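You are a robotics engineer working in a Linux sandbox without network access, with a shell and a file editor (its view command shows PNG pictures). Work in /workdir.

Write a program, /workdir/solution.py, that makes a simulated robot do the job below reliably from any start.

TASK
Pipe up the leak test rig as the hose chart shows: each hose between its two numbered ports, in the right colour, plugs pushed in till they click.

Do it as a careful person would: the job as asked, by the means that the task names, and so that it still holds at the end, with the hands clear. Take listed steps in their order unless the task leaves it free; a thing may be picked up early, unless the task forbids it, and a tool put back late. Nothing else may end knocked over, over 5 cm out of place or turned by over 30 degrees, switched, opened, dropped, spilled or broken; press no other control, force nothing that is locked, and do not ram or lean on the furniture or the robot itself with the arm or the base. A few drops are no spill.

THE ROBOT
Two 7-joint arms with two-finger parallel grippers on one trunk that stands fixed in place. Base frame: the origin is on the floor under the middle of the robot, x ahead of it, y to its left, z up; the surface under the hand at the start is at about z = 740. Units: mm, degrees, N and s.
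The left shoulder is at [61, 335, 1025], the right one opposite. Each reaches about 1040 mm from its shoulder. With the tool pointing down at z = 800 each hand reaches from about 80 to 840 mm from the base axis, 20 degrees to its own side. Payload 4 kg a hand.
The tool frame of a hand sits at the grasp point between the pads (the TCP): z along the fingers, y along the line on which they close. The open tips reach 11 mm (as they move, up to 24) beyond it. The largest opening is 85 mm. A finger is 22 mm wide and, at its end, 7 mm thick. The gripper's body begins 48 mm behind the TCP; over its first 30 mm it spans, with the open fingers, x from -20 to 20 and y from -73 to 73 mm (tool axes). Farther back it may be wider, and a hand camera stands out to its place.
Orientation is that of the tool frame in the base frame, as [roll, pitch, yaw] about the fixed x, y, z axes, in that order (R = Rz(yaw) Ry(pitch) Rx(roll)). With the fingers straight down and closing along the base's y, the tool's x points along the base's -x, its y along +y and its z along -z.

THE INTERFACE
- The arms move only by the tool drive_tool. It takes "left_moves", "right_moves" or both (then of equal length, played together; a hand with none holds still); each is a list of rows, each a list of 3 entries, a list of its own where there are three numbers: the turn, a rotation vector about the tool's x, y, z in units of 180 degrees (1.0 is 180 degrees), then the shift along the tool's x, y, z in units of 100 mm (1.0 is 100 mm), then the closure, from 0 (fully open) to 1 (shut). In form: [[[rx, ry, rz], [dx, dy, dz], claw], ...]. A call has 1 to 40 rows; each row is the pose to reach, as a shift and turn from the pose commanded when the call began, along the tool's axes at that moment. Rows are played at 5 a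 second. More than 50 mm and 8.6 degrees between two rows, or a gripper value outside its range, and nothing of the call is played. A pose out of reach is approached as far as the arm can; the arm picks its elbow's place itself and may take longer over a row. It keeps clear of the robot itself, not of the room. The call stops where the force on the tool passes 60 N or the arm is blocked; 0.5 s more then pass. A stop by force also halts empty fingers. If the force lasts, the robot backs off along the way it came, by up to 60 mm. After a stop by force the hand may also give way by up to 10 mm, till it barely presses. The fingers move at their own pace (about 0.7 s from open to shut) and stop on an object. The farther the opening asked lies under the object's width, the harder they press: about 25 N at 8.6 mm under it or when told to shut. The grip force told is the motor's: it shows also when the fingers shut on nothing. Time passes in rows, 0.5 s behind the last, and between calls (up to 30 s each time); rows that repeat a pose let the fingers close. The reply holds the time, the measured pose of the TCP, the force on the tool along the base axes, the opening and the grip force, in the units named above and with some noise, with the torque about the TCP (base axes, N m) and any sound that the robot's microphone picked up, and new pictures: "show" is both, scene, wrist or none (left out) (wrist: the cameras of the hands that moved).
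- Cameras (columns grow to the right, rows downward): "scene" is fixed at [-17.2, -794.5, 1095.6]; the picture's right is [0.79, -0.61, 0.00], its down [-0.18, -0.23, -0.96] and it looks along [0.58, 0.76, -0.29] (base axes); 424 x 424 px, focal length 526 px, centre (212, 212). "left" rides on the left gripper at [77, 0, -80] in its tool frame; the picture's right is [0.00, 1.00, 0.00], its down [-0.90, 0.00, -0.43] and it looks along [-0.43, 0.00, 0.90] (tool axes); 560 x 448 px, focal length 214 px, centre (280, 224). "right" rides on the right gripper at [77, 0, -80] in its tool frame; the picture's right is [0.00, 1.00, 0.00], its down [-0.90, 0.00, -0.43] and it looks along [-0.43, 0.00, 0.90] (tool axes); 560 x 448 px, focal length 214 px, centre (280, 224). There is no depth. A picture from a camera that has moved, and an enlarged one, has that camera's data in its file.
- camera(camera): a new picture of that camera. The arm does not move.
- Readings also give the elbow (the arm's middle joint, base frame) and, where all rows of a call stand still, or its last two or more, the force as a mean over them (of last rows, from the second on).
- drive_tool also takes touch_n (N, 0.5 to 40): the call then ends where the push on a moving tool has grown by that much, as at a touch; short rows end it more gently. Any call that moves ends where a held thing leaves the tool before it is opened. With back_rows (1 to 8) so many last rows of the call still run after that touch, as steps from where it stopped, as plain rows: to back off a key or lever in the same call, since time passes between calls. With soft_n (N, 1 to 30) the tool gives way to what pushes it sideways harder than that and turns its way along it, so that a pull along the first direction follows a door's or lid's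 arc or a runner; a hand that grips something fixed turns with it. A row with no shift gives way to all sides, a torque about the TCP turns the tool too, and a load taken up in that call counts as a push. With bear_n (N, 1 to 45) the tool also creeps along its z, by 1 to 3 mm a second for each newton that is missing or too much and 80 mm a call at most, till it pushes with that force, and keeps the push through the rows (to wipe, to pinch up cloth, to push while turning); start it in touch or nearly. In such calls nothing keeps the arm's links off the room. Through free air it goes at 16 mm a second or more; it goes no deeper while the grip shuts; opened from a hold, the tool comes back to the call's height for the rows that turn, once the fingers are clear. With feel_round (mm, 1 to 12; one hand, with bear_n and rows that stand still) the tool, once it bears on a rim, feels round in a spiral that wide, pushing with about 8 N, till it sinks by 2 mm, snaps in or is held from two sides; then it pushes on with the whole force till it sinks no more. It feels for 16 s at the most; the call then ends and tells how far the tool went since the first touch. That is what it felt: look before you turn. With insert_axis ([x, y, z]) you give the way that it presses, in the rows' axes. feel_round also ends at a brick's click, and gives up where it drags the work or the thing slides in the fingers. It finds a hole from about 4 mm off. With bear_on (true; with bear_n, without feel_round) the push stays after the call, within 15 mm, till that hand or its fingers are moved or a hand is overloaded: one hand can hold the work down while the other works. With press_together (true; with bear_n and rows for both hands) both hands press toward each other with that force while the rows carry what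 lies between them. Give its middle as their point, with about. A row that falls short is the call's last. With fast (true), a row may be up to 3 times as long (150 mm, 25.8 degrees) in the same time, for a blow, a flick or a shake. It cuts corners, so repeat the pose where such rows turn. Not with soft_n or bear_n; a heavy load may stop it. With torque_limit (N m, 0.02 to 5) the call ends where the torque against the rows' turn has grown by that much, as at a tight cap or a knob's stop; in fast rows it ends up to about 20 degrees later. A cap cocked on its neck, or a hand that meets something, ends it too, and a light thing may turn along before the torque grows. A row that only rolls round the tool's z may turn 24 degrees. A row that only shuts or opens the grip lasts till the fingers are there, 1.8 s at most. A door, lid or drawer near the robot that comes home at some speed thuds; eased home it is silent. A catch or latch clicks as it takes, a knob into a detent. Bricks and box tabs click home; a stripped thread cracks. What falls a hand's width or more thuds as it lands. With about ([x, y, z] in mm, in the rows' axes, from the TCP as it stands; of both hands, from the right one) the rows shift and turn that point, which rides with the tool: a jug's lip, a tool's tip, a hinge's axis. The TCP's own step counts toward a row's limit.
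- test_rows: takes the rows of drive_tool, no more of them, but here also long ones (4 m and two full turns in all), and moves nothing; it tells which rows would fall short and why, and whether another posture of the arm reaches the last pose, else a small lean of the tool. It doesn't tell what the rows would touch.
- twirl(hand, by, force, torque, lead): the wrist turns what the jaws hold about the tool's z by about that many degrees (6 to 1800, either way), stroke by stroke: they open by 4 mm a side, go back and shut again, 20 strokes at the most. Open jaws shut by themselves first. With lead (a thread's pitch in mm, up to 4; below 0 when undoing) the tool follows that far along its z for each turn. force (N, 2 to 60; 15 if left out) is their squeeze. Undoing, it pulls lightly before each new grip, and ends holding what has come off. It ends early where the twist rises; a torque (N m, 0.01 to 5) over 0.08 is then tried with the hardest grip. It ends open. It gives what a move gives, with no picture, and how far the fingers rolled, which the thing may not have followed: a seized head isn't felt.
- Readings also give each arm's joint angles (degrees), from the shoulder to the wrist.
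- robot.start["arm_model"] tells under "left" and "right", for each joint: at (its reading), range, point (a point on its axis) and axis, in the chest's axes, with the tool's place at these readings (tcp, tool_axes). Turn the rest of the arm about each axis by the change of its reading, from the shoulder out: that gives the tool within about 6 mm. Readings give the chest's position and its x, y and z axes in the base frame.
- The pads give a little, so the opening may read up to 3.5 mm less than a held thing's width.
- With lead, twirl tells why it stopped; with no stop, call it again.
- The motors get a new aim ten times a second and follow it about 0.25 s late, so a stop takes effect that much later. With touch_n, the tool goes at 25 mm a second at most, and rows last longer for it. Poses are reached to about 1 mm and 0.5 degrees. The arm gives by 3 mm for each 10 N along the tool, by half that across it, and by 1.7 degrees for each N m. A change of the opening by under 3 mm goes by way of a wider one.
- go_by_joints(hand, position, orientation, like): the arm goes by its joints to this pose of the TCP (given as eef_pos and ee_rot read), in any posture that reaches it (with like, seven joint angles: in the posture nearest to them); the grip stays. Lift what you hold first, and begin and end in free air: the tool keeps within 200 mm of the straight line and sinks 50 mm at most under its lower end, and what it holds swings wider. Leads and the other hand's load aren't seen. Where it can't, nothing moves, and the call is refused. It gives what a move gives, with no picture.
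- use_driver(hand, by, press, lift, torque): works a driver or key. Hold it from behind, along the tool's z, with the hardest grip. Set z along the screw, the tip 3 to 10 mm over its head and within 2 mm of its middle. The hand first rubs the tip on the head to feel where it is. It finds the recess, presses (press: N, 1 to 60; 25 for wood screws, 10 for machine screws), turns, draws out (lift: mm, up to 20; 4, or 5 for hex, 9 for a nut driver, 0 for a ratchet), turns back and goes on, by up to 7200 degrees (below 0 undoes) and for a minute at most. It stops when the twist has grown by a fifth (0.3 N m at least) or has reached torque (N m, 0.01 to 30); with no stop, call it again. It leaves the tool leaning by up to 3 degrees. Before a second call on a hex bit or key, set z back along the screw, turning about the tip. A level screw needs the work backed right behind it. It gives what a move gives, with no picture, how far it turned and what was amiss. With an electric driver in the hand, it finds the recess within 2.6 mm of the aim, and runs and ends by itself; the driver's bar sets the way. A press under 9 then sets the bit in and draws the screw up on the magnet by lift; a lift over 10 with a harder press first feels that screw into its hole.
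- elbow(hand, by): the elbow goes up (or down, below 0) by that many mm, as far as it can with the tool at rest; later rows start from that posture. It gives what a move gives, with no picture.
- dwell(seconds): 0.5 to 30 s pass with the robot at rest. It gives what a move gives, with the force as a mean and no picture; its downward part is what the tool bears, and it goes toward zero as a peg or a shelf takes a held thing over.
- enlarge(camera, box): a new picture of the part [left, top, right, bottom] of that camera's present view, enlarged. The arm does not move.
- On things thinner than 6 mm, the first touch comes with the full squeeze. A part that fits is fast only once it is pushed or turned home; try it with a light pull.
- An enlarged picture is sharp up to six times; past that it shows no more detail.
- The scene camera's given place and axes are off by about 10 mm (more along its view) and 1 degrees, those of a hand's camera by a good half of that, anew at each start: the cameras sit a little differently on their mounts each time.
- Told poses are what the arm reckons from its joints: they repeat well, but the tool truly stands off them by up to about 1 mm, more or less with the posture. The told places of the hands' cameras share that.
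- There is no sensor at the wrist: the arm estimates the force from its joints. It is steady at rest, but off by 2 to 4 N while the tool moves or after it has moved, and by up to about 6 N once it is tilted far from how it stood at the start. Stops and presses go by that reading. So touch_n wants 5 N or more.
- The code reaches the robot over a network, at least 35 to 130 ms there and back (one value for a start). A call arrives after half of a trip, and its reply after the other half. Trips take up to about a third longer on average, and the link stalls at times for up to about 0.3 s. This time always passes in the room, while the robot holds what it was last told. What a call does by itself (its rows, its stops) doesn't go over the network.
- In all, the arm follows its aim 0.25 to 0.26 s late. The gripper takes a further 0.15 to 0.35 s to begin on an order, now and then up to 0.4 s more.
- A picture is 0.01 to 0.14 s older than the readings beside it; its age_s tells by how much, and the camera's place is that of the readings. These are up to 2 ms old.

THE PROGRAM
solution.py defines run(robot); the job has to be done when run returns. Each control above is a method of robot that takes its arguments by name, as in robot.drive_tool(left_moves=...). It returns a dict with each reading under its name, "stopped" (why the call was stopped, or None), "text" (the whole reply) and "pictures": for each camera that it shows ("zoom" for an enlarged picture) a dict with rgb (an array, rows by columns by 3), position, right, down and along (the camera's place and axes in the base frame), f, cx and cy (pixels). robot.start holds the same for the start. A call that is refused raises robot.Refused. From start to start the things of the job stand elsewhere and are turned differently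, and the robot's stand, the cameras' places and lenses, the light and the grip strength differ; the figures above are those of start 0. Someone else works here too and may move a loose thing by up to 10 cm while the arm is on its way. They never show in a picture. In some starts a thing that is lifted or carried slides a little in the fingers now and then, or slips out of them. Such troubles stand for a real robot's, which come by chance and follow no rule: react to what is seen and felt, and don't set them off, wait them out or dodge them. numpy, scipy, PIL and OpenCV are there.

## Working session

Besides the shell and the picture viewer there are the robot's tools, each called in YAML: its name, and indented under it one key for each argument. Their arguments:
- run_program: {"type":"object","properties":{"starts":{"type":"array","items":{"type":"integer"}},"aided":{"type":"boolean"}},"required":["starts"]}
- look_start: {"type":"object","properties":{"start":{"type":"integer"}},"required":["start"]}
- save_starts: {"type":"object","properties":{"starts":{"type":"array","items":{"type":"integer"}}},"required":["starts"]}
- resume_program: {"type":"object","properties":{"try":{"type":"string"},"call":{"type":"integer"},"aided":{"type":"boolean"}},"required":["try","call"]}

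Start 0 reads:
time: 0.0
left_eef_pos: [443.2, 122.5, 1094.1]
left_ee_rot: [179.9, 0.0, -179.9]
left_ft_force: [0.0, 0.0, 0.0]
left_moment: [0.0, 0.0, 0.0]
left_grip_width: 85.2
left_grip_force: 0.1
left_joint angles: [10.1, 19.1, -26.8, 76.7, 8.6, 86.2, 143.8]
left_elbow: [194.0, 311.8, 1423.2]
right_eef_pos: [483.9, -248.5, 1071.2]
right_ee_rot: [179.9, 0.1, 179.9]
right_ft_force: [0.0, 0.0, 0.0]
right_moment: [0.0, 0.0, 0.0]
right_grip_width: 85.2
right_grip_force: 0.1
right_joint angles: [-29.5, 29.8, -67.2, 80.6, 27.3, 87.1, 143.9]
right_elbow: [232.9, -439.1, 1393.1]
chest position: [0.1, 0.1, 1024.9]
chest axes: [[1.0, 0.0004, 0.0], [-0.0004, 1.0, 0.0], [0.0, 0.0, 1.0]]
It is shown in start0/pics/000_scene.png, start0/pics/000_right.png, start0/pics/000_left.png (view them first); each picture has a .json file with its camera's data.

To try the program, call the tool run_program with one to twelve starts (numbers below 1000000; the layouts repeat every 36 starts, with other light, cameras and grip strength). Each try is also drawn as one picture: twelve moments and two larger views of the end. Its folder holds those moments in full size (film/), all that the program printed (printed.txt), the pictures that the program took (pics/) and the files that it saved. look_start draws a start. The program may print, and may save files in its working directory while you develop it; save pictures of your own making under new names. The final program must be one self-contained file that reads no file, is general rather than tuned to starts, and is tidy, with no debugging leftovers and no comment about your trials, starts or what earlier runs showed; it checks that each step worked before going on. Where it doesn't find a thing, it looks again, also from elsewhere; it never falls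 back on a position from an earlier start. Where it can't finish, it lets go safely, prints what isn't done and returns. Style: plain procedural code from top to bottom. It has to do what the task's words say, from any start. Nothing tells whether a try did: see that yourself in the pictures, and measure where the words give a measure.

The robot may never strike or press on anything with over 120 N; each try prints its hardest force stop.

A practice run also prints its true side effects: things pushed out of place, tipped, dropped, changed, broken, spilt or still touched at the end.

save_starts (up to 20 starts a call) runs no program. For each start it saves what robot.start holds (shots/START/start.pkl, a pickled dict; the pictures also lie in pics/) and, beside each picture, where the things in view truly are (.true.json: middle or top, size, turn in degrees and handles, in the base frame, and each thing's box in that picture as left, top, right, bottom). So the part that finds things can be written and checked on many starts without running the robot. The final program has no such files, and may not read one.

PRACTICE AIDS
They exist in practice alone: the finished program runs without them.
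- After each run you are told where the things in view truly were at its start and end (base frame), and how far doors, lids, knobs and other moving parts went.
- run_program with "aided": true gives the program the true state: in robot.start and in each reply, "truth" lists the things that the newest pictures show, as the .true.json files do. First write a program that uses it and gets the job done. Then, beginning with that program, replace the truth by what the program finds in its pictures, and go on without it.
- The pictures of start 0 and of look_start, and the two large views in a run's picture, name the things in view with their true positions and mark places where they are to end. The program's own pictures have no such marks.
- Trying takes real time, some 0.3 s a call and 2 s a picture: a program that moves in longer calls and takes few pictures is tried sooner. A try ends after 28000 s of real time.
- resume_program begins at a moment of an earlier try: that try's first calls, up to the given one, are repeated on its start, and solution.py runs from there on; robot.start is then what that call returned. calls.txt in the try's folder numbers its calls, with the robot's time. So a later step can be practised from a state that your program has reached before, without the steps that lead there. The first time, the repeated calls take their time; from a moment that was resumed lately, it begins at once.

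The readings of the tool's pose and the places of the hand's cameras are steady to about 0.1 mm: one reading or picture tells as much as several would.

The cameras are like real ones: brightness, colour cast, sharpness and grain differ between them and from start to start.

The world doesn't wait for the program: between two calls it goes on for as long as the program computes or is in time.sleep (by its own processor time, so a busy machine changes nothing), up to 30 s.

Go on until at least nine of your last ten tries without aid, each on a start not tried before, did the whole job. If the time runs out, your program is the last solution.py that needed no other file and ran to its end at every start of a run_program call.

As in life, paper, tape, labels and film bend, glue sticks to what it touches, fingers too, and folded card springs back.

```bash
cd /workdir; ls -laR . | head -50; cat start0/pics/*.json; nproc; free -g; python3 -c "import cv2, scipy, numpy; print(cv2.__version__, scipy.__version__, numpy.__version__)"; pip list 2>/dev/null
```

```text
.:
total 16
drwxr-xr-x  4 agent agent 4096 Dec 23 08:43 .
drwxr-xr-x 22 root  root  4096 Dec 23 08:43 ..
drwxr-xr-x  2 agent agent 4096 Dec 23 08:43 pics
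drwxr-xr-x  3 agent agent 4096 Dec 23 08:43 start0

./pics:
total 8
drwxr-xr-x 2 agent agent 4096 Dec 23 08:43 .
drwxr-xr-x 4 agent agent 4096 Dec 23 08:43 ..

./start0:
total 12
drwxr-xr-x 3 agent agent 4096 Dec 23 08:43 .
drwxr-xr-x 4 agent agent 4096 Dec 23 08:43 ..
drwxr-xr-x 2 agent agent 4096 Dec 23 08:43 pics

./start0/pics:
total 980
drwxr-xr-x 2 agent agent   4096 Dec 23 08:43 .
drwxr-xr-x 3 agent agent   4096 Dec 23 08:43 ..
-rw-r--r-- 1 agent agent    192 Jan  1  1970 000_left.json
-rw-r--r-- 1 agent agent 343976 Jan  1  1970 000_left.png
-rw-r--r-- 1 agent agent    194 Jan  1  1970 000_right.json
-rw-r--r-- 1 agent agent 358152 Jan  1  1970 000_right.png
-rw-r--r-- 1 agent agent    196 Jan  1  1970 000_scene.json
-rw-r--r-- 1 agent agent 276992 Jan  1  1970 000_scene.png
{"position": [365.2, 122.1, 1174.5], "right": [0.0003, 1.0, 0.001], "down": [0.9024, -0.0006, 0.4309], "along": [0.4309, 0.0007, -0.9024], "f": 214.2, "cx": 280.0, "cy": 224.0, "age_s": 0.027}{"position": [408.0, -248.8, 1151.6], "right": [0.0028, 1.0, 0.0018], "down": [0.9016, -0.0033, 0.4326], "along": [0.4326, 0.0005, -0.9016], "f": 214.2, "cx": 280.0, "cy": 224.0, "age_s": 0.017}{"position": [-17.2, -794.5, 1095.6], "right": [0.7945, -0.6072, 0.0], "down": [-0.1762, -0.2306, -0.957], "along": [0.5811, 0.7603, -0.2902], "f": 525.5, "cx": 212.0, "cy": 212.0, "age_s": 0.067}2
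               total        used        free      shared  buff/cache   available
Mem:               3           0           3           0           0           3
Swap:              0           0           0
4.12.0 1.16.1 2.3.5
```

View /workdir/start0/pics/000_scene.png

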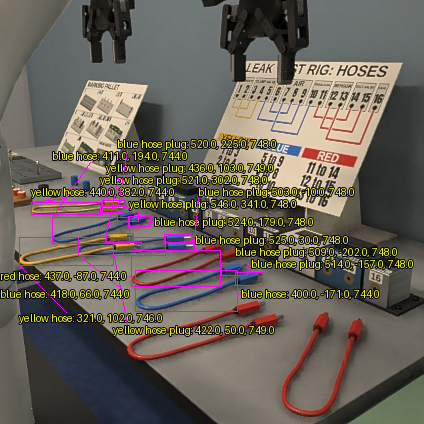

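View /workdir/start0/pics/000_right.png

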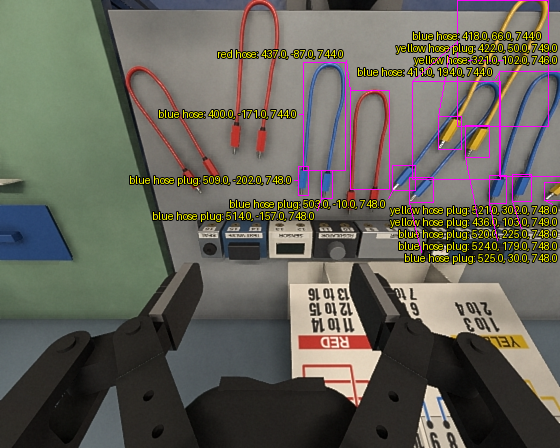

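View /workdir/start0/pics/000_left.png

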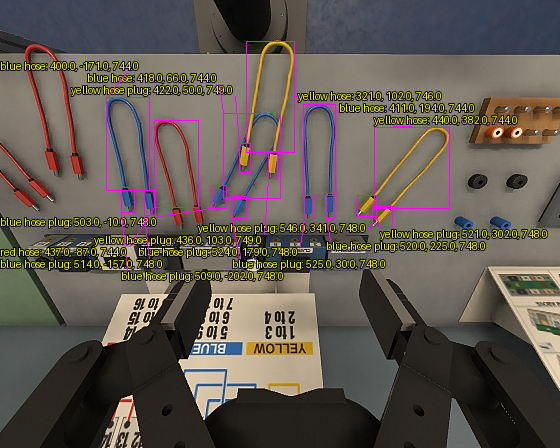

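save_starts:
  starts: [0,1,2,3,4,5,6,7,8,9,10,11,12,13,14,15,16,17,18,19]

```text
shots/0: start.pkl, pics/000_scene.true.json, pics/000_right.true.json, pics/000_left.true.json
shots/1: start.pkl, pics/000_scene.true.json, pics/000_right.true.json, pics/000_left.true.json
shots/2: start.pkl, pics/000_scene.true.json, pics/000_right.true.json, pics/000_left.true.json
shots/3: start.pkl, pics/000_scene.true.json, pics/000_right.true.json, pics/000_left.true.json
shots/4: start.pkl, pics/000_scene.true.json, pics/000_right.true.json, pics/000_left.true.json
shots/5: start.pkl, pics/000_scene.true.json, pics/000_right.true.json, pics/000_left.true.json
shots/6: start.pkl, pics/000_scene.true.json, pics/000_right.true.json, pics/000_left.true.json
shots/7: start.pkl, pics/000_scene.true.json, pics/000_right.true.json, pics/000_left.true.json
shots/8: start.pkl, pics/000_scene.true.json, pics/000_right.true.json, pics/000_left.true.json
shots/9: start.pkl, pics/000_scene.true.json, pics/000_right.true.json, pics/000_left.true.json
shots/10: start.pkl, pics/000_scene.true.json, pics/000_right.true.json, pics/000_left.true.json
shots/11: start.pkl, pics/000_scene.true.json, pics/000_right.true.json, pics/000_left.true.json
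shots/12: start.pkl, pics/000_scene.true.json, pics/000_right.true.json, pics/000_left.true.json
shots/13: start.pkl, pics/000_scene.true.json, pics/000_right.true.json, pics/000_left.true.json
shots/14: start.pkl, pics/000_scene.true.json, pics/000_right.true.json, pics/000_left.true.json
shots/15: start.pkl, pics/000_scene.true.json, pics/000_right.true.json, pics/000_left.true.json
shots/16: start.pkl, pics/000_scene.true.json, pics/000_right.true.json, pics/000_left.true.json
shots/17: start.pkl, pics/000_scene.true.json, pics/000_right.true.json, pics/000_left.true.json
shots/18: start.pkl, pics/000_scene.true.json, pics/000_right.true.json, pics/000_left.true.json
shots/19: start.pkl, pics/000_scene.true.json, pics/000_right.true.json, pics/000_left.true.json
```

```bash
cd /workdir; ls -R shots/0; python3 -c "
import json
for c in ['scene','left','right']:
    d=json.load(open(f'shots/0/pics/000_{c}.true.json'))
    print(c)
    if isinstance(d,list):
        for x in d: print('  ',x)
    else: print(json.dumps(d,indent=0)[:6000])
"
python3 -c "
import pickle
d=pickle.load(open('/workdir/shots/0/start.pkl','rb'))
for k,v in d.items():
    if k=='pictures':
        for c,p in v.items(): print(c,{kk:(vv.shape if kk=='rgb' else vv) for kk,vv in p.items()})
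    else: print(k,repr(v)[:3000])
"
```

```text
shots/0:
pics
start.pkl

shots/0/pics:
000_left.json
000_left.png
000_left.true.json
000_right.json
000_right.png
000_right.true.json
000_scene.json
000_scene.png
000_scene.true.json
scene
{
"time_s": 0.0,
"things": [
{
"name": "yellow hose",
"centre": [
440.0,
382.0,
744.0
],
"corners": [
[
371.0,
403.0,
743.0
],
[
500.0,
316.0,
748.0
],
[
525.0,
355.0,
748.0
],
[
385.0,
434.0,
743.0
]
],
"top_z": 748.0,
"box": [
31,
202,
102,
214
]
},
{
"name": "yellow hose plug",
"centre": [
546.0,
341.0,
748.0
],
"size": [
14.0,
16.0,
54.0
],
"yaw": -123.0,
"tilt": 90,
"foot_top_z": [
740.0,
756.0
],
"box": [
102,
200,
125,
206
]
},
{
"name": "yellow hose plug",
"centre": [
521.0,
302.0,
748.0
],
"size": [
14.0,
16.0,
54.0
],
"yaw": -123.0,
"tilt": 90,
"foot_top_z": [
740.0,
756.0
],
"box": [
100,
205,
123,
212
]
},
{
"name": "yellow hose",
"centre": [
321.0,
102.0,
746.0
],
"corners": [
[
248.0,
100.0,
742.0
],
[
398.0,
56.0,
750.0
],
[
412.0,
108.0,
750.0
],
[
252.0,
134.0,
743.0
]
],
"top_z": 751.0,
"box": [
19,
237,
113,
265
]
},
{
"name": "yellow hose plug",
"centre": [
436.0,
103.0,
749.0
],
"size": [
14.0,
16.0,
54.0
],
"yaw": -100.0,
"tilt": 86,
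"foot_top_z": [
739.0,
759.0
],
"box": [
106,
233,
133,
242
]
},
{
"name": "yellow hose plug",
"centre": [
422.0,
50.0,
749.0
],
"size": [
14.0,
16.0,
54.0
],
"yaw": -105.0,
"tilt": 87,
"foot_top_z": [
739.0,
758.0
],
"box": [
113,
242,
141,
251
]
},
{
"name": "blue hose",
"centre": [
411.0,
194.0,
744.0
],
"corners": [
[
337.0,
201.0,
743.0
],
[
344.0,
170.0,
743.0
],
[
499.0,
177.0,
748.0
],
[
496.0,
223.0,
748.0
]
],
"top_z": 748.0,
"box": [
52,
217,
129,
243
]
},
{
"name": "blue hose plug",
"centre": [
520.0,
225.0,
748.0
],
"size": [
14.0,
16.0,
54.0
],
"yaw": -86.0,
"tilt": 90,
"foot_top_z": [
740.0,
756.0
],
"box": [
117,
211,
138,
221
]
},
{
"name": "blue hose plug",
"centre": [
524.0,
179.0,
748.0
],
"size": [
14.0,
16.0,
54.0
],
"yaw": -86.0,
"tilt": 90,
"foot_top_z": [
740.0,
756.0
],
"box": [
128,
216,
150,
226
]
},
{
"name": "blue hose",
"centre": [
418.0,
66.0,
744.0
],
"corners": [
[
348.0,
84.0,
743.0
],
[
481.0,
3.0,
748.0
],
[
504.0,
43.0,
748.0
],
[
361.0,
114.0,
743.0
]
],
"top_z": 748.0,
"box": [
78,
237,
165,
255
]
},
{
"name": "blue hose plug",
"centre": [
525.0,
30.0,
748.0
],
"size": [
14.0,
16.0,
54.0
],
"yaw": -121.0,
"tilt": 90,
"foot_top_z": [
740.0,
756.0
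],
"box": [
164,
234,
191,
242
]
},
{
"name": "blue hose plug",
"centre": [
503.0,
-10.0,
748.0
],
"size": [
14.0,
16.0,
54.0
],
"yaw": -120.0,
"tilt": 90,
"foot_top_z": [
740.0,
756.0
],
"box": [
165,
242,
194,
251
]
},
{
"name": "blue hose",
"centre": [
400.0,
-171.0,
744.0
],
"corners": [
[
329.0,
-184.0,
743.0
],
[
484.0,
-200.0,
748.0
],
[
489.0,
-155.0,
748.0
],
[
329.0,
-152.0,
743.0
]
],
"top_z": 748.0,
"box": [
135,
270,
237,
311
]
},
{
"name": "blue hose plug",
"centre": [
514.0,
-157.0,
748.0
],
"size": [
14.0,
16.0,
54.0
],
"yaw": -94.0,
"tilt": 90,
"foot_top_z": [
740.0,
756.0
],
"box": [
221,
263,
247,
275
]
},
{
"name": "blue hose plug",
"centre": [
509.0,
-202.0,
748.0
],
"size": [
14.0,
16.0,
54.0
],
"yaw": -94.0,
"tilt": 90,
"foot_top_z": [
740.0,
756.0
],
"box": [
235,
272,
263,
285
]
},
{
"name": "red hose",
"centre": [
437.0,
-87.0,
744.0
],
"corners": [
[
367.0,
-74.0,
743.0
],
[
370.0,
-111.0,
743.0
],
[
525.0,
-105.0,
748.0
],
[
521.0,
-59.0,
748.0
]
],
"top_z": 748.0,
"box": [
131,
250,
220,
286
]
}
]
}
left
{
"time_s": 0.0,
"things": [
{
"name": "yellow hose",
"centre": [
440.0,
382.0,
744.0
],
"corners": [
[
371.0,
403.0,
743.0
],
[
500.0,
316.0,
748.0
],
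[
525.0,
355.0,
748.0
],
[
385.0,
434.0,
743.0
]
],
"top_z": 748.0,
"box": [
374,
127,
449,
208
]
},
{
"name": "yellow hose plug",
"centre": [
546.0,
341.0,
748.0
],
"size": [
14.0,
16.0,
54.0
],
"yaw": -123.0,
"tilt": 90,
"foot_top_z": [
740.0,
756.0
],
"box": [
372,
206,
392,
227
]
},
{
"name": "yellow hose plug",
"centre": [
521.0,
302.0,
748.0
],
"size": [
14.0,
16.0,
54.0
],
"yaw": -123.0,
"tilt": 90,
"foot_top_z": [
740.0,
756.0
],
"box": [
357,
195,
376,
216
]
},
{
"name": "yellow hose",
"centre": [
321.0,
102.0,
746.0
],
"corners": [
[
248.0,
100.0,
742.0
],
[
398.0,
56.0,
750.0
],
[
412.0,
108.0,
750.0
],
[
252.0,
134.0,
743.0
]
],
"top_z": 751.0,
"box": [
246,
41,
294,
152
]
},
{
"name": "yellow hose plug",
"centre": [
436.0,
103.0,
749.0
],
"size": [
14.0,
16.0,
54.0
],
"yaw": -100.0,
"tilt": 86,
"foot_top_z": [
739.0,
759.0
],
"box": [
268,
151,
277,
179
]
},
{
"name": "yellow hose plug",
"centre": [
422.0,
50.0,
749.0
],
"size": [
14.0,
16.0,
54.0
],
"yaw": -105.0,
"tilt": 87,
"foot_top_z": [
739.0,
758.0
],
"box": [
239,
143,
250,
172
]
},
{
"name": "blue hose",
"centre": [
411.0,
194.0,
744.0
],
"corners": [
[
337.0,
201.0,
743.0
],
[
344.0,
170.0,
743.0
],
[
499.0,
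177.0,
748.0
],
[
496.0,
223.0,
748.0
]
],
"top_z": 748.0,
"box": [
303,
104,
335,
195
]
},
{
"name": "blue hose plug",
"centre": [
520.0,
225.0,
748.0
],
"size": [
14.0,
16.0,
54.0
],
"yaw": -86.0,
"tilt": 90,
"foot_top_z": [
740.0,
756.0
],
"box": [
326,
193,
334,
218
]
},
{
"name": "blue hose plug",
"centre": [
524.0,
179.0,
748.0
],
"size": [
14.0,
16.0,
54.0
],
"yaw": -86.0,
"tilt": 90,
"foot_top_z": [
740.0,
756.0
],
"box": [
304,
195,
312,
219
]
},
{
"name": "blue hose",
"centre": [
418.0,
66.0,
744.0
],
"corners": [
[
348.0,
84.0,
743.0
],
[
481.0,
3.0,
748.0
],
[
504.0,
43.0,
748.0
],
[
361.0,
114.0,
743.0
]
],
"top_z": 748.0,
"box": [
223,
113,
280,
198
]
},
{
"name": "blue hose plug",
"centre": [
525.0,
30.0,
748.0
],
"size": [
14.0,
16.0,
54.0
],
"yaw": -121.0,
"tilt": 90,
"foot_top_z": [
740.0,
756.0
],
"box": [
232,
196,
246,
218
]
},
{
"name": "blue hose plug",
"centre": [
503.0,
-10.0,
748.0
],
"size": [
14.0,
16.0,
54.0
],
"yaw": -120.0,
"tilt": 90,
"foot_top_z": [
740.0,
756.0
],
"box": [
212,
185,
226,
208
]
},
{
"name": "blue hose",
"centre": [
400.0,
-171.0,
744.0
],
"corners": [
[
329.0,
-184.0,
743.0
],
[
484.0,
-200.0,
748.0
],
[
489.0,
-155.0,
748.0
],
[
329.0,
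-152.0,
743.0
]
],
"top_z": 748.0,
"box": [
106,
97,
149,
190
]
},
{
"name": "blue hose plug",
"centre": [
514.0,
-157.0,
748.0
],
"size": [
14.0,
16.0,
54.0
],
"yaw": -94.0,
"tilt": 90,
"foot_top_z": [
740.0,
756.0
],
"box": [
144,
190,
155,
215
]
},
{
"name": "blue hose plug",
"centre": [
509.0,
-202.0,
748.0
],
"size": [
14.0,
16.0,
54.0
],
"yaw": -94.0,
"tilt": 90,
"foot_top_z": [
740.0,
756.0
],
"box": [
121,
187,
134,
212
]
},
{
"name": "red hose",
"centre": [
437.0,
-87.0,
744.0
],
"corners": [
[
367.0,
-74.0,
743.0
],
[
370.0,
-111.0,
743.0
],
[
525.0,
-105.0,
748.0
],
[
521.0,
-59.0,
748.0
]
],
"top_z": 748.0,
"box": [
154,
120,
198,
207
]
}
]
}
right
{
"time_s": 0.0,
"things": [
{
"name": "yellow hose",
"centre": [
440.0,
382.0,
744.0
],
"corners": [
[
371.0,
403.0,
743.0
],
[
500.0,
316.0,
748.0
],
[
525.0,
355.0,
748.0
],
[
385.0,
434.0,
743.0
]
],
"top_z": 748.0
},
{
"name": "yellow hose plug",
"centre": [
546.0,
341.0,
748.0
],
"size": [
14.0,
16.0,
54.0
],
"yaw": -123.0,
"tilt": 90,
"foot_top_z": [
740.0,
756.0
]
},
{
"name": "yellow hose plug",
"centre": [
521.0,
302.0,
748.0
],
"size": [
14.0,
16.0,
54.0
],
"yaw": -123.0,
"tilt": 90,
"foot_top_z": [
740.0,
756.0
],
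"box": [
544,
182,
560,
200
]
},
{
"name": "yellow hose",
"centre": [
321.0,
102.0,
746.0
],
"corners": [
[
248.0,
100.0,
742.0
],
[
398.0,
56.0,
750.0
],
[
412.0,
108.0,
750.0
],
[
252.0,
134.0,
743.0
]
],
"top_z": 751.0,
"box": [
457,
0,
548,
126
]
},
{
"name": "yellow hose plug",
"centre": [
436.0,
103.0,
749.0
],
"size": [
14.0,
16.0,
54.0
],
"yaw": -100.0,
"tilt": 86,
"foot_top_z": [
739.0,
759.0
],
"box": [
465,
125,
489,
157
]
},
{
"name": "yellow hose plug",
"centre": [
422.0,
50.0,
749.0
],
"size": [
14.0,
16.0,
54.0
],
"yaw": -105.0,
"tilt": 87,
"foot_top_z": [
739.0,
758.0
],
"box": [
438,
116,
461,
149
]
},
{
"name": "blue hose",
"centre": [
411.0,
194.0,
744.0
],
"corners": [
[
337.0,
201.0,
743.0
],
[
344.0,
170.0,
743.0
],
[
499.0,
177.0,
748.0
],
[
496.0,
223.0,
748.0
]
],
"top_z": 748.0,
"box": [
499,
71,
560,
176
]
},
{
"name": "blue hose plug",
"centre": [
520.0,
225.0,
748.0
],
"size": [
14.0,
16.0,
54.0
],
"yaw": -86.0,
"tilt": 90,
"foot_top_z": [
740.0,
756.0
],
"box": [
512,
174,
531,
201
]
},
{
"name": "blue hose plug",
"centre": [
524.0,
179.0,
748.0
],
"size": [
14.0,
16.0,
54.0
],
"yaw": -86.0,
"tilt": 90,
"foot_top_z": [
740.0,
756.0
],
"box": [
489,
175,
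506,
203
]
},
{
"name": "blue hose",
"centre": [
418.0,
66.0,
744.0
],
"corners": [
[
348.0,
84.0,
743.0
],
[
481.0,
3.0,
748.0
],
[
504.0,
43.0,
748.0
],
[
361.0,
114.0,
743.0
]
],
"top_z": 748.0,
"box": [
412,
81,
500,
179
]
},
{
"name": "blue hose plug",
"centre": [
525.0,
30.0,
748.0
],
"size": [
14.0,
16.0,
54.0
],
"yaw": -121.0,
"tilt": 90,
"foot_top_z": [
740.0,
756.0
],
"box": [
409,
177,
433,
202
]
},
{
"name": "blue hose plug",
"centre": [
503.0,
-10.0,
748.0
],
"size": [
14.0,
16.0,
54.0
],
"yaw": -120.0,
"tilt": 90,
"foot_top_z": [
740.0,
756.0
],
"box": [
392,
165,
415,
190
]
},
{
"name": "blue hose",
"centre": [
400.0,
-171.0,
744.0
],
"corners": [
[
329.0,
-184.0,
743.0
],
[
484.0,
-200.0,
748.0
],
[
489.0,
-155.0,
748.0
],
[
329.0,
-152.0,
743.0
]
],
"top_z": 748.0,
"box": [
303,
62,
345,
170
]
},
{
"name": "blue hose plug",
"centre": [
514.0,
-157.0,
748.0
],
"size": [
14.0,
16.0,
54.0
],
"yaw": -94.0,
"tilt": 90,
"foot_top_z": [
740.0,
756.0
],
"box": [
321,
170,
332,
198
]
},
{
"name": "blue hose plug",
"centre": [
509.0,
-202.0,
748.0
],
"size": [
14.0,
16.0,
54.0
],
"yaw": -94.0,
"tilt": 90,
"foot_top_z": [
740.0,
756.0
],
"box": [
298,
166,
308,
195
]
},
{
"name": "red hose",
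"centre": [
437.0,
-87.0,
744.0
],
"corners": [
[
367.0,
-74.0,
743.0
],
[
370.0,
-111.0,
743.0
],
[
525.0,
-105.0,
748.0
],
[
521.0,
-59.0,
748.0
]
],
"top_z": 748.0,
"box": [
350,
90,
389,
189
]
}
]
}
stopped None
text 'time: 0.0\nleft_eef_pos: [443.2, 122.5, 1094.1]\nleft_ee_rot: [179.9, 0.0, -179.9]\nleft_ft_force: [0.0, 0.0, 0.0]\nleft_moment: [0.0, 0.0, 0.0]\nleft_grip_width: 85.2\nleft_grip_force: 0.1\nleft_joint angles: [10.1, 19.1, -26.8, 76.7, 8.6, 86.2, 143.8]\nleft_elbow: [194.0, 311.8, 1423.2]\nright_eef_pos: [483.9, -248.5, 1071.2]\nright_ee_rot: [179.9, 0.1, 179.9]\nright_ft_force: [0.0, 0.0, 0.0]\nright_moment: [0.0, 0.0, 0.0]\nright_grip_width: 85.2\nright_grip_force: 0.1\nright_joint angles: [-29.5, 29.8, -67.2, 80.6, 27.3, 87.1, 143.9]\nright_elbow: [232.9, -439.1, 1393.1]\nchest position: [0.1, 0.1, 1024.9]\nchest axes: [[1.0, 0.0004, 0.0], [-0.0004, 1.0, 0.0], [0.0, 0.0, 1.0]]'
time 0.0
left_eef_pos [443.2, 122.5, 1094.1]
left_ee_rot [179.9, 0.0, -179.9]
left_ft_force [0.0, 0.0, 0.0]
left_moment [0.0, 0.0, 0.0]
left_grip_width 85.2
left_grip_force 0.1
left_joint angles [10.1, 19.1, -26.8, 76.7, 8.6, 86.2, 143.8]
left_elbow [194.0, 311.8, 1423.2]
right_eef_pos [483.9, -248.5, 1071.2]
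right_ee_rot [179.9, 0.1, 179.9]
right_ft_force [0.0, 0.0, 0.0]
right_moment [0.0, 0.0, 0.0]
right_grip_width 85.2
right_grip_force 0.1
right_joint angles [-29.5, 29.8, -67.2, 80.6, 27.3, 87.1, 143.9]
right_elbow [232.9, -439.1, 1393.1]
chest position [0.1, 0.1, 1024.9]
chest axes [[1.0, 0.0004, 0.0], [-0.0004, 1.0, 0.0], [0.0, 0.0, 1.0]]
scene {'position': array([ -17.2, -794.5, 1095.6]), 'right': array([ 0.7945, -0.6072,  0.    ]), 'down': array([-0.1762, -0.2306, -0.957 ]), 'along': array([ 0.5811,  0.7603, -0.2902]), 'f': 525.5, 'cx': 212.0, 'cy': 212.0, 'age_s': 0.067, 'rgb': (424, 424, 3)}
right {'position': array([ 408. , -248.8, 1151.6]), 'right': array([0.0028, 1.    , 0.0018]), 'down': array([ 0.9016, -0.0033,  0.4326]), 'along': array([ 4.326e-01,  5.000e-04, -9.016e-01]), 'f': 214.2, 'cx': 280.0, 'cy': 224.0, 'age_s': 0.017, 'rgb': (448, 560, 3)}
left {'position': array([ 365.2,  122.1, 1174.5]), 'right': array([3.e-04, 1.e+00, 1.e-03]), 'down': array([ 9.024e-01, -6.000e-04,  4.309e-01]), 'along': array([ 4.309e-01,  7.000e-04, -9.024e-01]), 'f': 214.2, 'cx': 280.0, 'cy': 224.0, 'age_s': 0.027, 'rgb': (448, 560, 3)}
arm_model {'left': {'at': [10.09, 19.08, -26.78, 76.68, 8.56, 86.21, 143.8], 'range': [[-175.0, 175.0], [-126.0, 126.0], [-175.0, 175.0], [2.0, 145.0], [-175.0, 175.0], [-117.0, 117.0], [-175.0, 175.0]], 'point': [[60.0, 330.0, -128.4], [60.9, 335.3, 0.0], [129.8, 329.5, 198.8], [193.8, 312.4, 398.6], [358.0, 184.5, 385.7], [443.3, 122.0, 378.7], [443.3, 122.0, 211.3]], 'axis': [[0.0, 0.0, -1.0], [0.1752, 0.9845, 0.0], [0.3218, -0.0572, 0.9451], [0.5756, 0.8043, -0.1473], [0.8057, -0.5887, -0.0662], [0.59, 0.8074, 0.0012], [0.0007, 0.001, -1.0]], 'slides': [False, False, False, False, False, False, False], 'tcp': [443.4, 122.2, 69.2], 'tool_axes':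 [[-1.0, -0.0006, -0.0007], [-0.0006, 1.0, 0.001], [0.0007, 0.001, -1.0]]}, 'right': {'at': [-29.55, 29.77, -67.19, 80.59, 27.27, 87.08, 143.88], 'range': [[-175.0, 175.0], [-126.0, 126.0], [-175.0, 175.0], [2.0, 145.0], [-175.0, 175.0], [-117.0, 117.0], [-175.0, 175.0]], 'point': [[60.0, -330.0, -128.4], [57.4, -334.7, 0.0], [145.1, -391.7, 182.6], [232.8, -438.6, 368.1], [397.9, -311.5, 361.1], [483.4, -249.2, 356.0], [483.7, -248.7, 188.5]], 'axis': [[0.0, 0.0, 1.0], [0.4932, 0.8699, 0.0], [-0.432, 0.2449, -0.868], [-0.5048, 0.7319, 0.4577], [-0.8079, -0.5873, 0.0479], [-0.588, 0.8089, 0.0], [-0.0024, -0.0017, 1.0]], 'slides': [False, False, False, False, False, False, False], 'tcp': [484.0, -248.5, 46.5], 'tool_axes': [[-1.0, 0.0018, -0.0024], [0.0018, 1.0, 0.0017], [0.0024, 0.0017, -1.0]]}}
```

```bash
cd /workdir; mkdir -p v; cat > mont.py <<'E'
import sys, cv2, numpy as np
def mont(files, out, cols=2, scale=1.0):
    ims=[cv2.imread(f) if isinstance(f,str) else f for f in files]
    ims=[cv2.resize(i,None,fx=scale,fy=scale,interpolation=cv2.INTER_CUBIC if scale>1 else cv2.INTER_AREA) for i in ims]
    h=max(i.shape[0] for i in ims); w=max(i.shape[1] for i in ims)
    rows=(len(ims)+cols-1)//cols
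    M=np.zeros((rows*h,cols*w,3),np.uint8)
    for k,i in enumerate(ims):
        M[k//cols*h:k//cols*h+i.shape[0],k%cols*w:k%cols*w+i.shape[1]]=i
    cv2.imwrite(out,M)
if __name__=='__main__':
    mont(sys.argv[4:],sys.argv[1],int(sys.argv[2]),float(sys.argv[3]))
E
python3 mont.py v/a.png 1 2.5 shots/0/pics/000_scene.png
python3 mont.py v/b.png 4 1 shots/{1,2,3,4,5,6,7,8,9,10,11,12}/pics/000_scene.png
```

```text
(no output)
```

View /workdir/v/a.png

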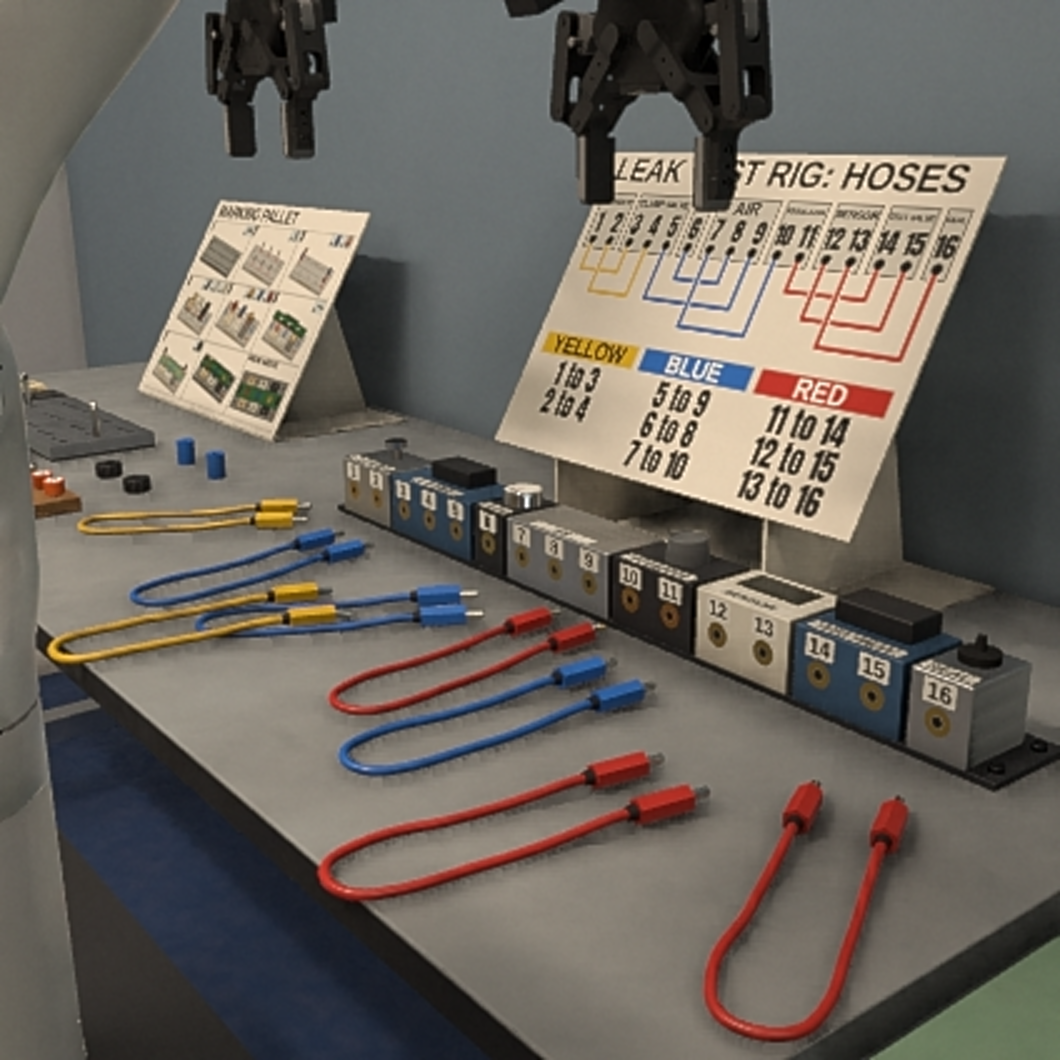

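View /workdir/v/b.png

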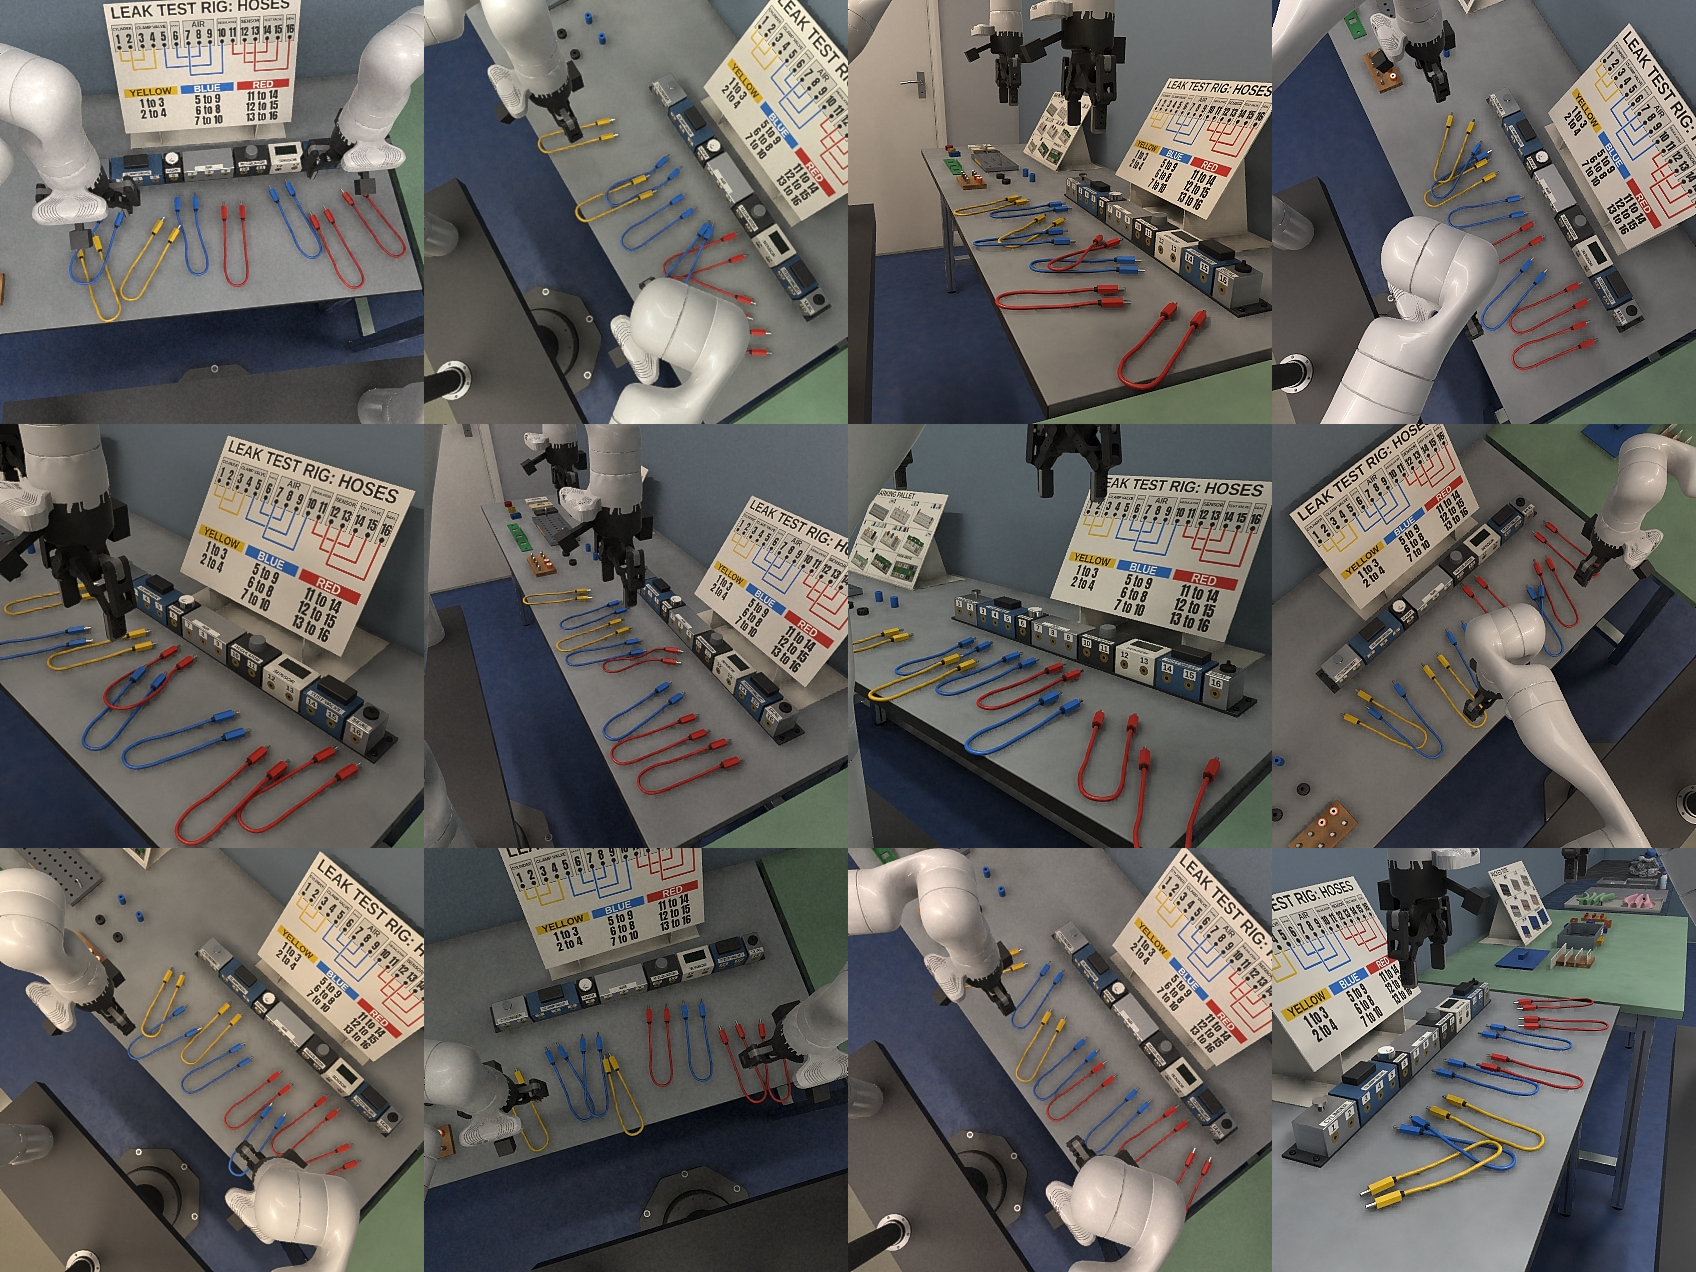

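save_starts:
  starts: [20,21,22,23,24,25,26,27,28,29,30,31,32,33,34,35]

```text
shots/20: start.pkl, pics/000_scene.true.json, pics/000_right.true.json, pics/000_left.true.json
shots/21: start.pkl, pics/000_scene.true.json, pics/000_right.true.json, pics/000_left.true.json
shots/22: start.pkl, pics/000_scene.true.json, pics/000_right.true.json, pics/000_left.true.json
shots/23: start.pkl, pics/000_scene.true.json, pics/000_right.true.json, pics/000_left.true.json
shots/24: start.pkl, pics/000_scene.true.json, pics/000_right.true.json, pics/000_left.true.json
shots/25: start.pkl, pics/000_scene.true.json, pics/000_right.true.json, pics/000_left.true.json
shots/26: start.pkl, pics/000_scene.true.json, pics/000_right.true.json, pics/000_left.true.json
shots/27: start.pkl, pics/000_scene.true.json, pics/000_right.true.json, pics/000_left.true.json
shots/28: start.pkl, pics/000_scene.true.json, pics/000_right.true.json, pics/000_left.true.json
shots/29: start.pkl, pics/000_scene.true.json, pics/000_right.true.json, pics/000_left.true.json
shots/30: start.pkl, pics/000_scene.true.json, pics/000_right.true.json, pics/000_left.true.json
shots/31: start.pkl, pics/000_scene.true.json, pics/000_right.true.json, pics/000_left.true.json
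shots/32: start.pkl, pics/000_scene.true.json, pics/000_right.true.json, pics/000_left.true.json
shots/33: start.pkl, pics/000_scene.true.json, pics/000_right.true.json, pics/000_left.true.json
shots/34: start.pkl, pics/000_scene.true.json, pics/000_right.true.json, pics/000_left.true.json
shots/35: start.pkl, pics/000_scene.true.json, pics/000_right.true.json, pics/000_left.true.json
```

```bash
cd /workdir; python3 mont.py v/b.png 3 1 shots/{1,2,3}/pics/000_right.png shots/{1,2,3}/pics/000_left.png shots/{4,5,6}/pics/000_right.png shots/{4,5,6}/pics/000_left.png
python3 - <<'E'
import json,pickle,collections
names=collections.Counter()
for s in range(20):
    for c in ['scene','left','right']:
        d=json.load(open(f'/workdir/shots/{s}/pics/000_{c}.true.json'))
        for t in d['things']: names[t['name']]+=1
    p=pickle.load(open(f'/workdir/shots/{s}/start.pkl','rb'))
    print(s,p['left_eef_pos'],p['left_ee_rot'],p['right_eef_pos'],p['right_ee_rot'],p['chest position'],p['pictures']['scene']['position'],p['pictures']['left']['f'],p['pictures']['right']['f'], len(d['things']))
print(names)
E
```

```text
0 [443.2, 122.5, 1094.1] [179.9, 0.0, -179.9] [483.9, -248.5, 1071.2] [179.9, 0.1, 179.9] [0.1, 0.1, 1024.9] [ -17.2 -794.5 1095.6] 214.2 214.2 16
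1 [423.9, 178.3, 1103.8] [-180.0, -0.1, -179.9] [485.8, -244.0, 1051.2] [-180.0, 0.0, 180.0] [0.1, 0.2, 1024.9] [ 125.9   21.1 1754.5] 214.2 214.2 16
2 [464.6, 282.9, 1088.5] [-180.0, 0.0, -179.8] [440.1, -132.5, 1095.1] [180.0, 0.0, -179.9] [0.1, 0.1, 1024.8] [ 411.1 -110.6 1799.7] 214.2 214.2 16
3 [493.7, 227.1, 1032.5] [-180.0, 0.1, 180.0] [496.5, -219.6, 1029.4] [179.9, 0.0, -179.9] [-0.1, 0.1, 1024.7] [ 213.4 -842.7 1107.3] 214.2 214.2 16
4 [509.8, 365.2, 1088.7] [180.0, 0.0, -180.0] [373.1, -48.2, 1105.8] [179.9, 0.1, -180.0] [0.1, 0.1, 1024.8] [ 374.7 -121.2 1774.9] 214.2 214.2 16
5 [469.6, 271.9, 1096.7] [-180.0, 0.0, 179.9] [374.0, -40.9, 1079.0] [180.0, 0.0, -180.0] [-0.0, -0.1, 1025.0] [ 118.4 -509.8 1428.9] 214.2 214.2 16
6 [478.9, 257.8, 1073.3] [-180.0, 0.1, -179.8] [431.4, -159.4, 1076.4] [180.0, 0.0, -180.0] [0.0, 0.1, 1024.7] [ 216.9 -661.9 1409.1] 214.2 214.2 16
7 [437.2, 143.9, 1078.3] [-180.0, 0.1, -179.9] [462.9, -284.9, 1083.3] [-180.0, 0.0, 180.0] [-0.0, 0.1, 1024.8] [-100.7 -793.7 1141.9] 214.2 214.2 16
8 [407.4, 213.5, 1088.4] [-180.0, 0.0, -180.0] [443.8, -121.0, 1094.7] [180.0, 0.0, -180.0] [0.0, 0.1, 1024.8] [ 255.7  425.6 2079.6] 214.2 214.2 16
9 [445.9, 310.5, 1108.5] [179.7, 0.1, 179.9] [446.6, -109.5, 1064.4] [180.0, 0.0, -180.0] [0.2, -0.0, 1024.9] [ 441.8   14.2 1795.1] 214.2 214.2 16
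10 [499.9, 346.5, 1016.7] [179.9, 0.1, 180.0] [442.4, -125.0, 1079.3] [180.0, 0.0, -180.0] [0.1, 0.2, 1024.9] [ 354.3  142.7 1777.5] 214.2 214.2 16
11 [482.9, 250.0, 1066.2] [-180.0, 0.0, -180.0] [435.2, -147.6, 1103.5] [-180.0, 0.0, -179.9] [0.1, -0.0, 1024.8] [ 421.1  -66.4 1819.9] 214.2 214.2 16
12 [530.6, 115.6, 1010.6] [180.0, -0.1, 180.0] [392.5, -240.0, 1106.5] [-180.0, 0.1, -179.9] [-0.1, -0.1, 1024.9] [ 203.6  718.1 1222.2] 214.2 214.2 16
13 [459.1, 290.7, 1063.3] [-180.0, 0.0, -179.9] [518.8, -160.7, 1027.3] [-180.0, 0.0, -179.9] [-0.1, 0.0, 1024.8] [ 381.4   68.3 1819.9] 214.2 214.2 16
14 [500.7, 210.5, 1039.7] [-180.0, -0.1, -179.8] [485.0, -245.2, 1024.0] [-180.0, 0.1, -180.0] [-0.1, 0.1, 1024.8] [ 213.2 -936.7 1061.2] 214.2 214.2 16
15 [495.5, 222.4, 1027.7] [180.0, 0.0, -180.0] [467.1, -278.6, 1009.0] [180.0, 0.1, -180.0] [-0.0, 0.0, 1024.7] [ 278.3   34.  1795.2] 214.2 214.2 16
16 [497.9, 218.0, 1008.4] [-179.9, 0.0, -179.7] [413.2, -202.3, 1113.4] [179.9, 0.1, -180.0] [0.3, 0.0, 1024.6] [ 102.9 -746.4 1364.4] 214.2 214.2 16
17 [441.0, 131.3, 1090.9] [-180.0, 0.0, -179.9] [506.6, -196.7, 1008.9] [-180.0, 0.0, 180.0] [0.0, 0.1, 1024.8] [ 137.2   80.8 1744.4] 214.2 214.2 16
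18 [467.8, 278.0, 1061.4] [-180.0, 0.1, 180.0] [452.0, -82.5, 1096.7] [-180.0, 0.1, -180.0] [-0.0, 0.0, 1024.6] [ 233.8 -714.9 1094.6] 214.2 214.2 16
19 [402.8, 221.6, 1104.3] [-179.9, 0.1, 180.0] [450.8, -89.9, 1074.5] [180.0, 0.0, -180.0] [0.1, 0.1, 1024.9] [ 420.5  124.  1808.7] 214.2 214.2 16
Counter({'blue hose plug': 360, 'yellow hose plug': 240, 'blue hose': 180, 'yellow hose': 120, 'red hose': 60})
```

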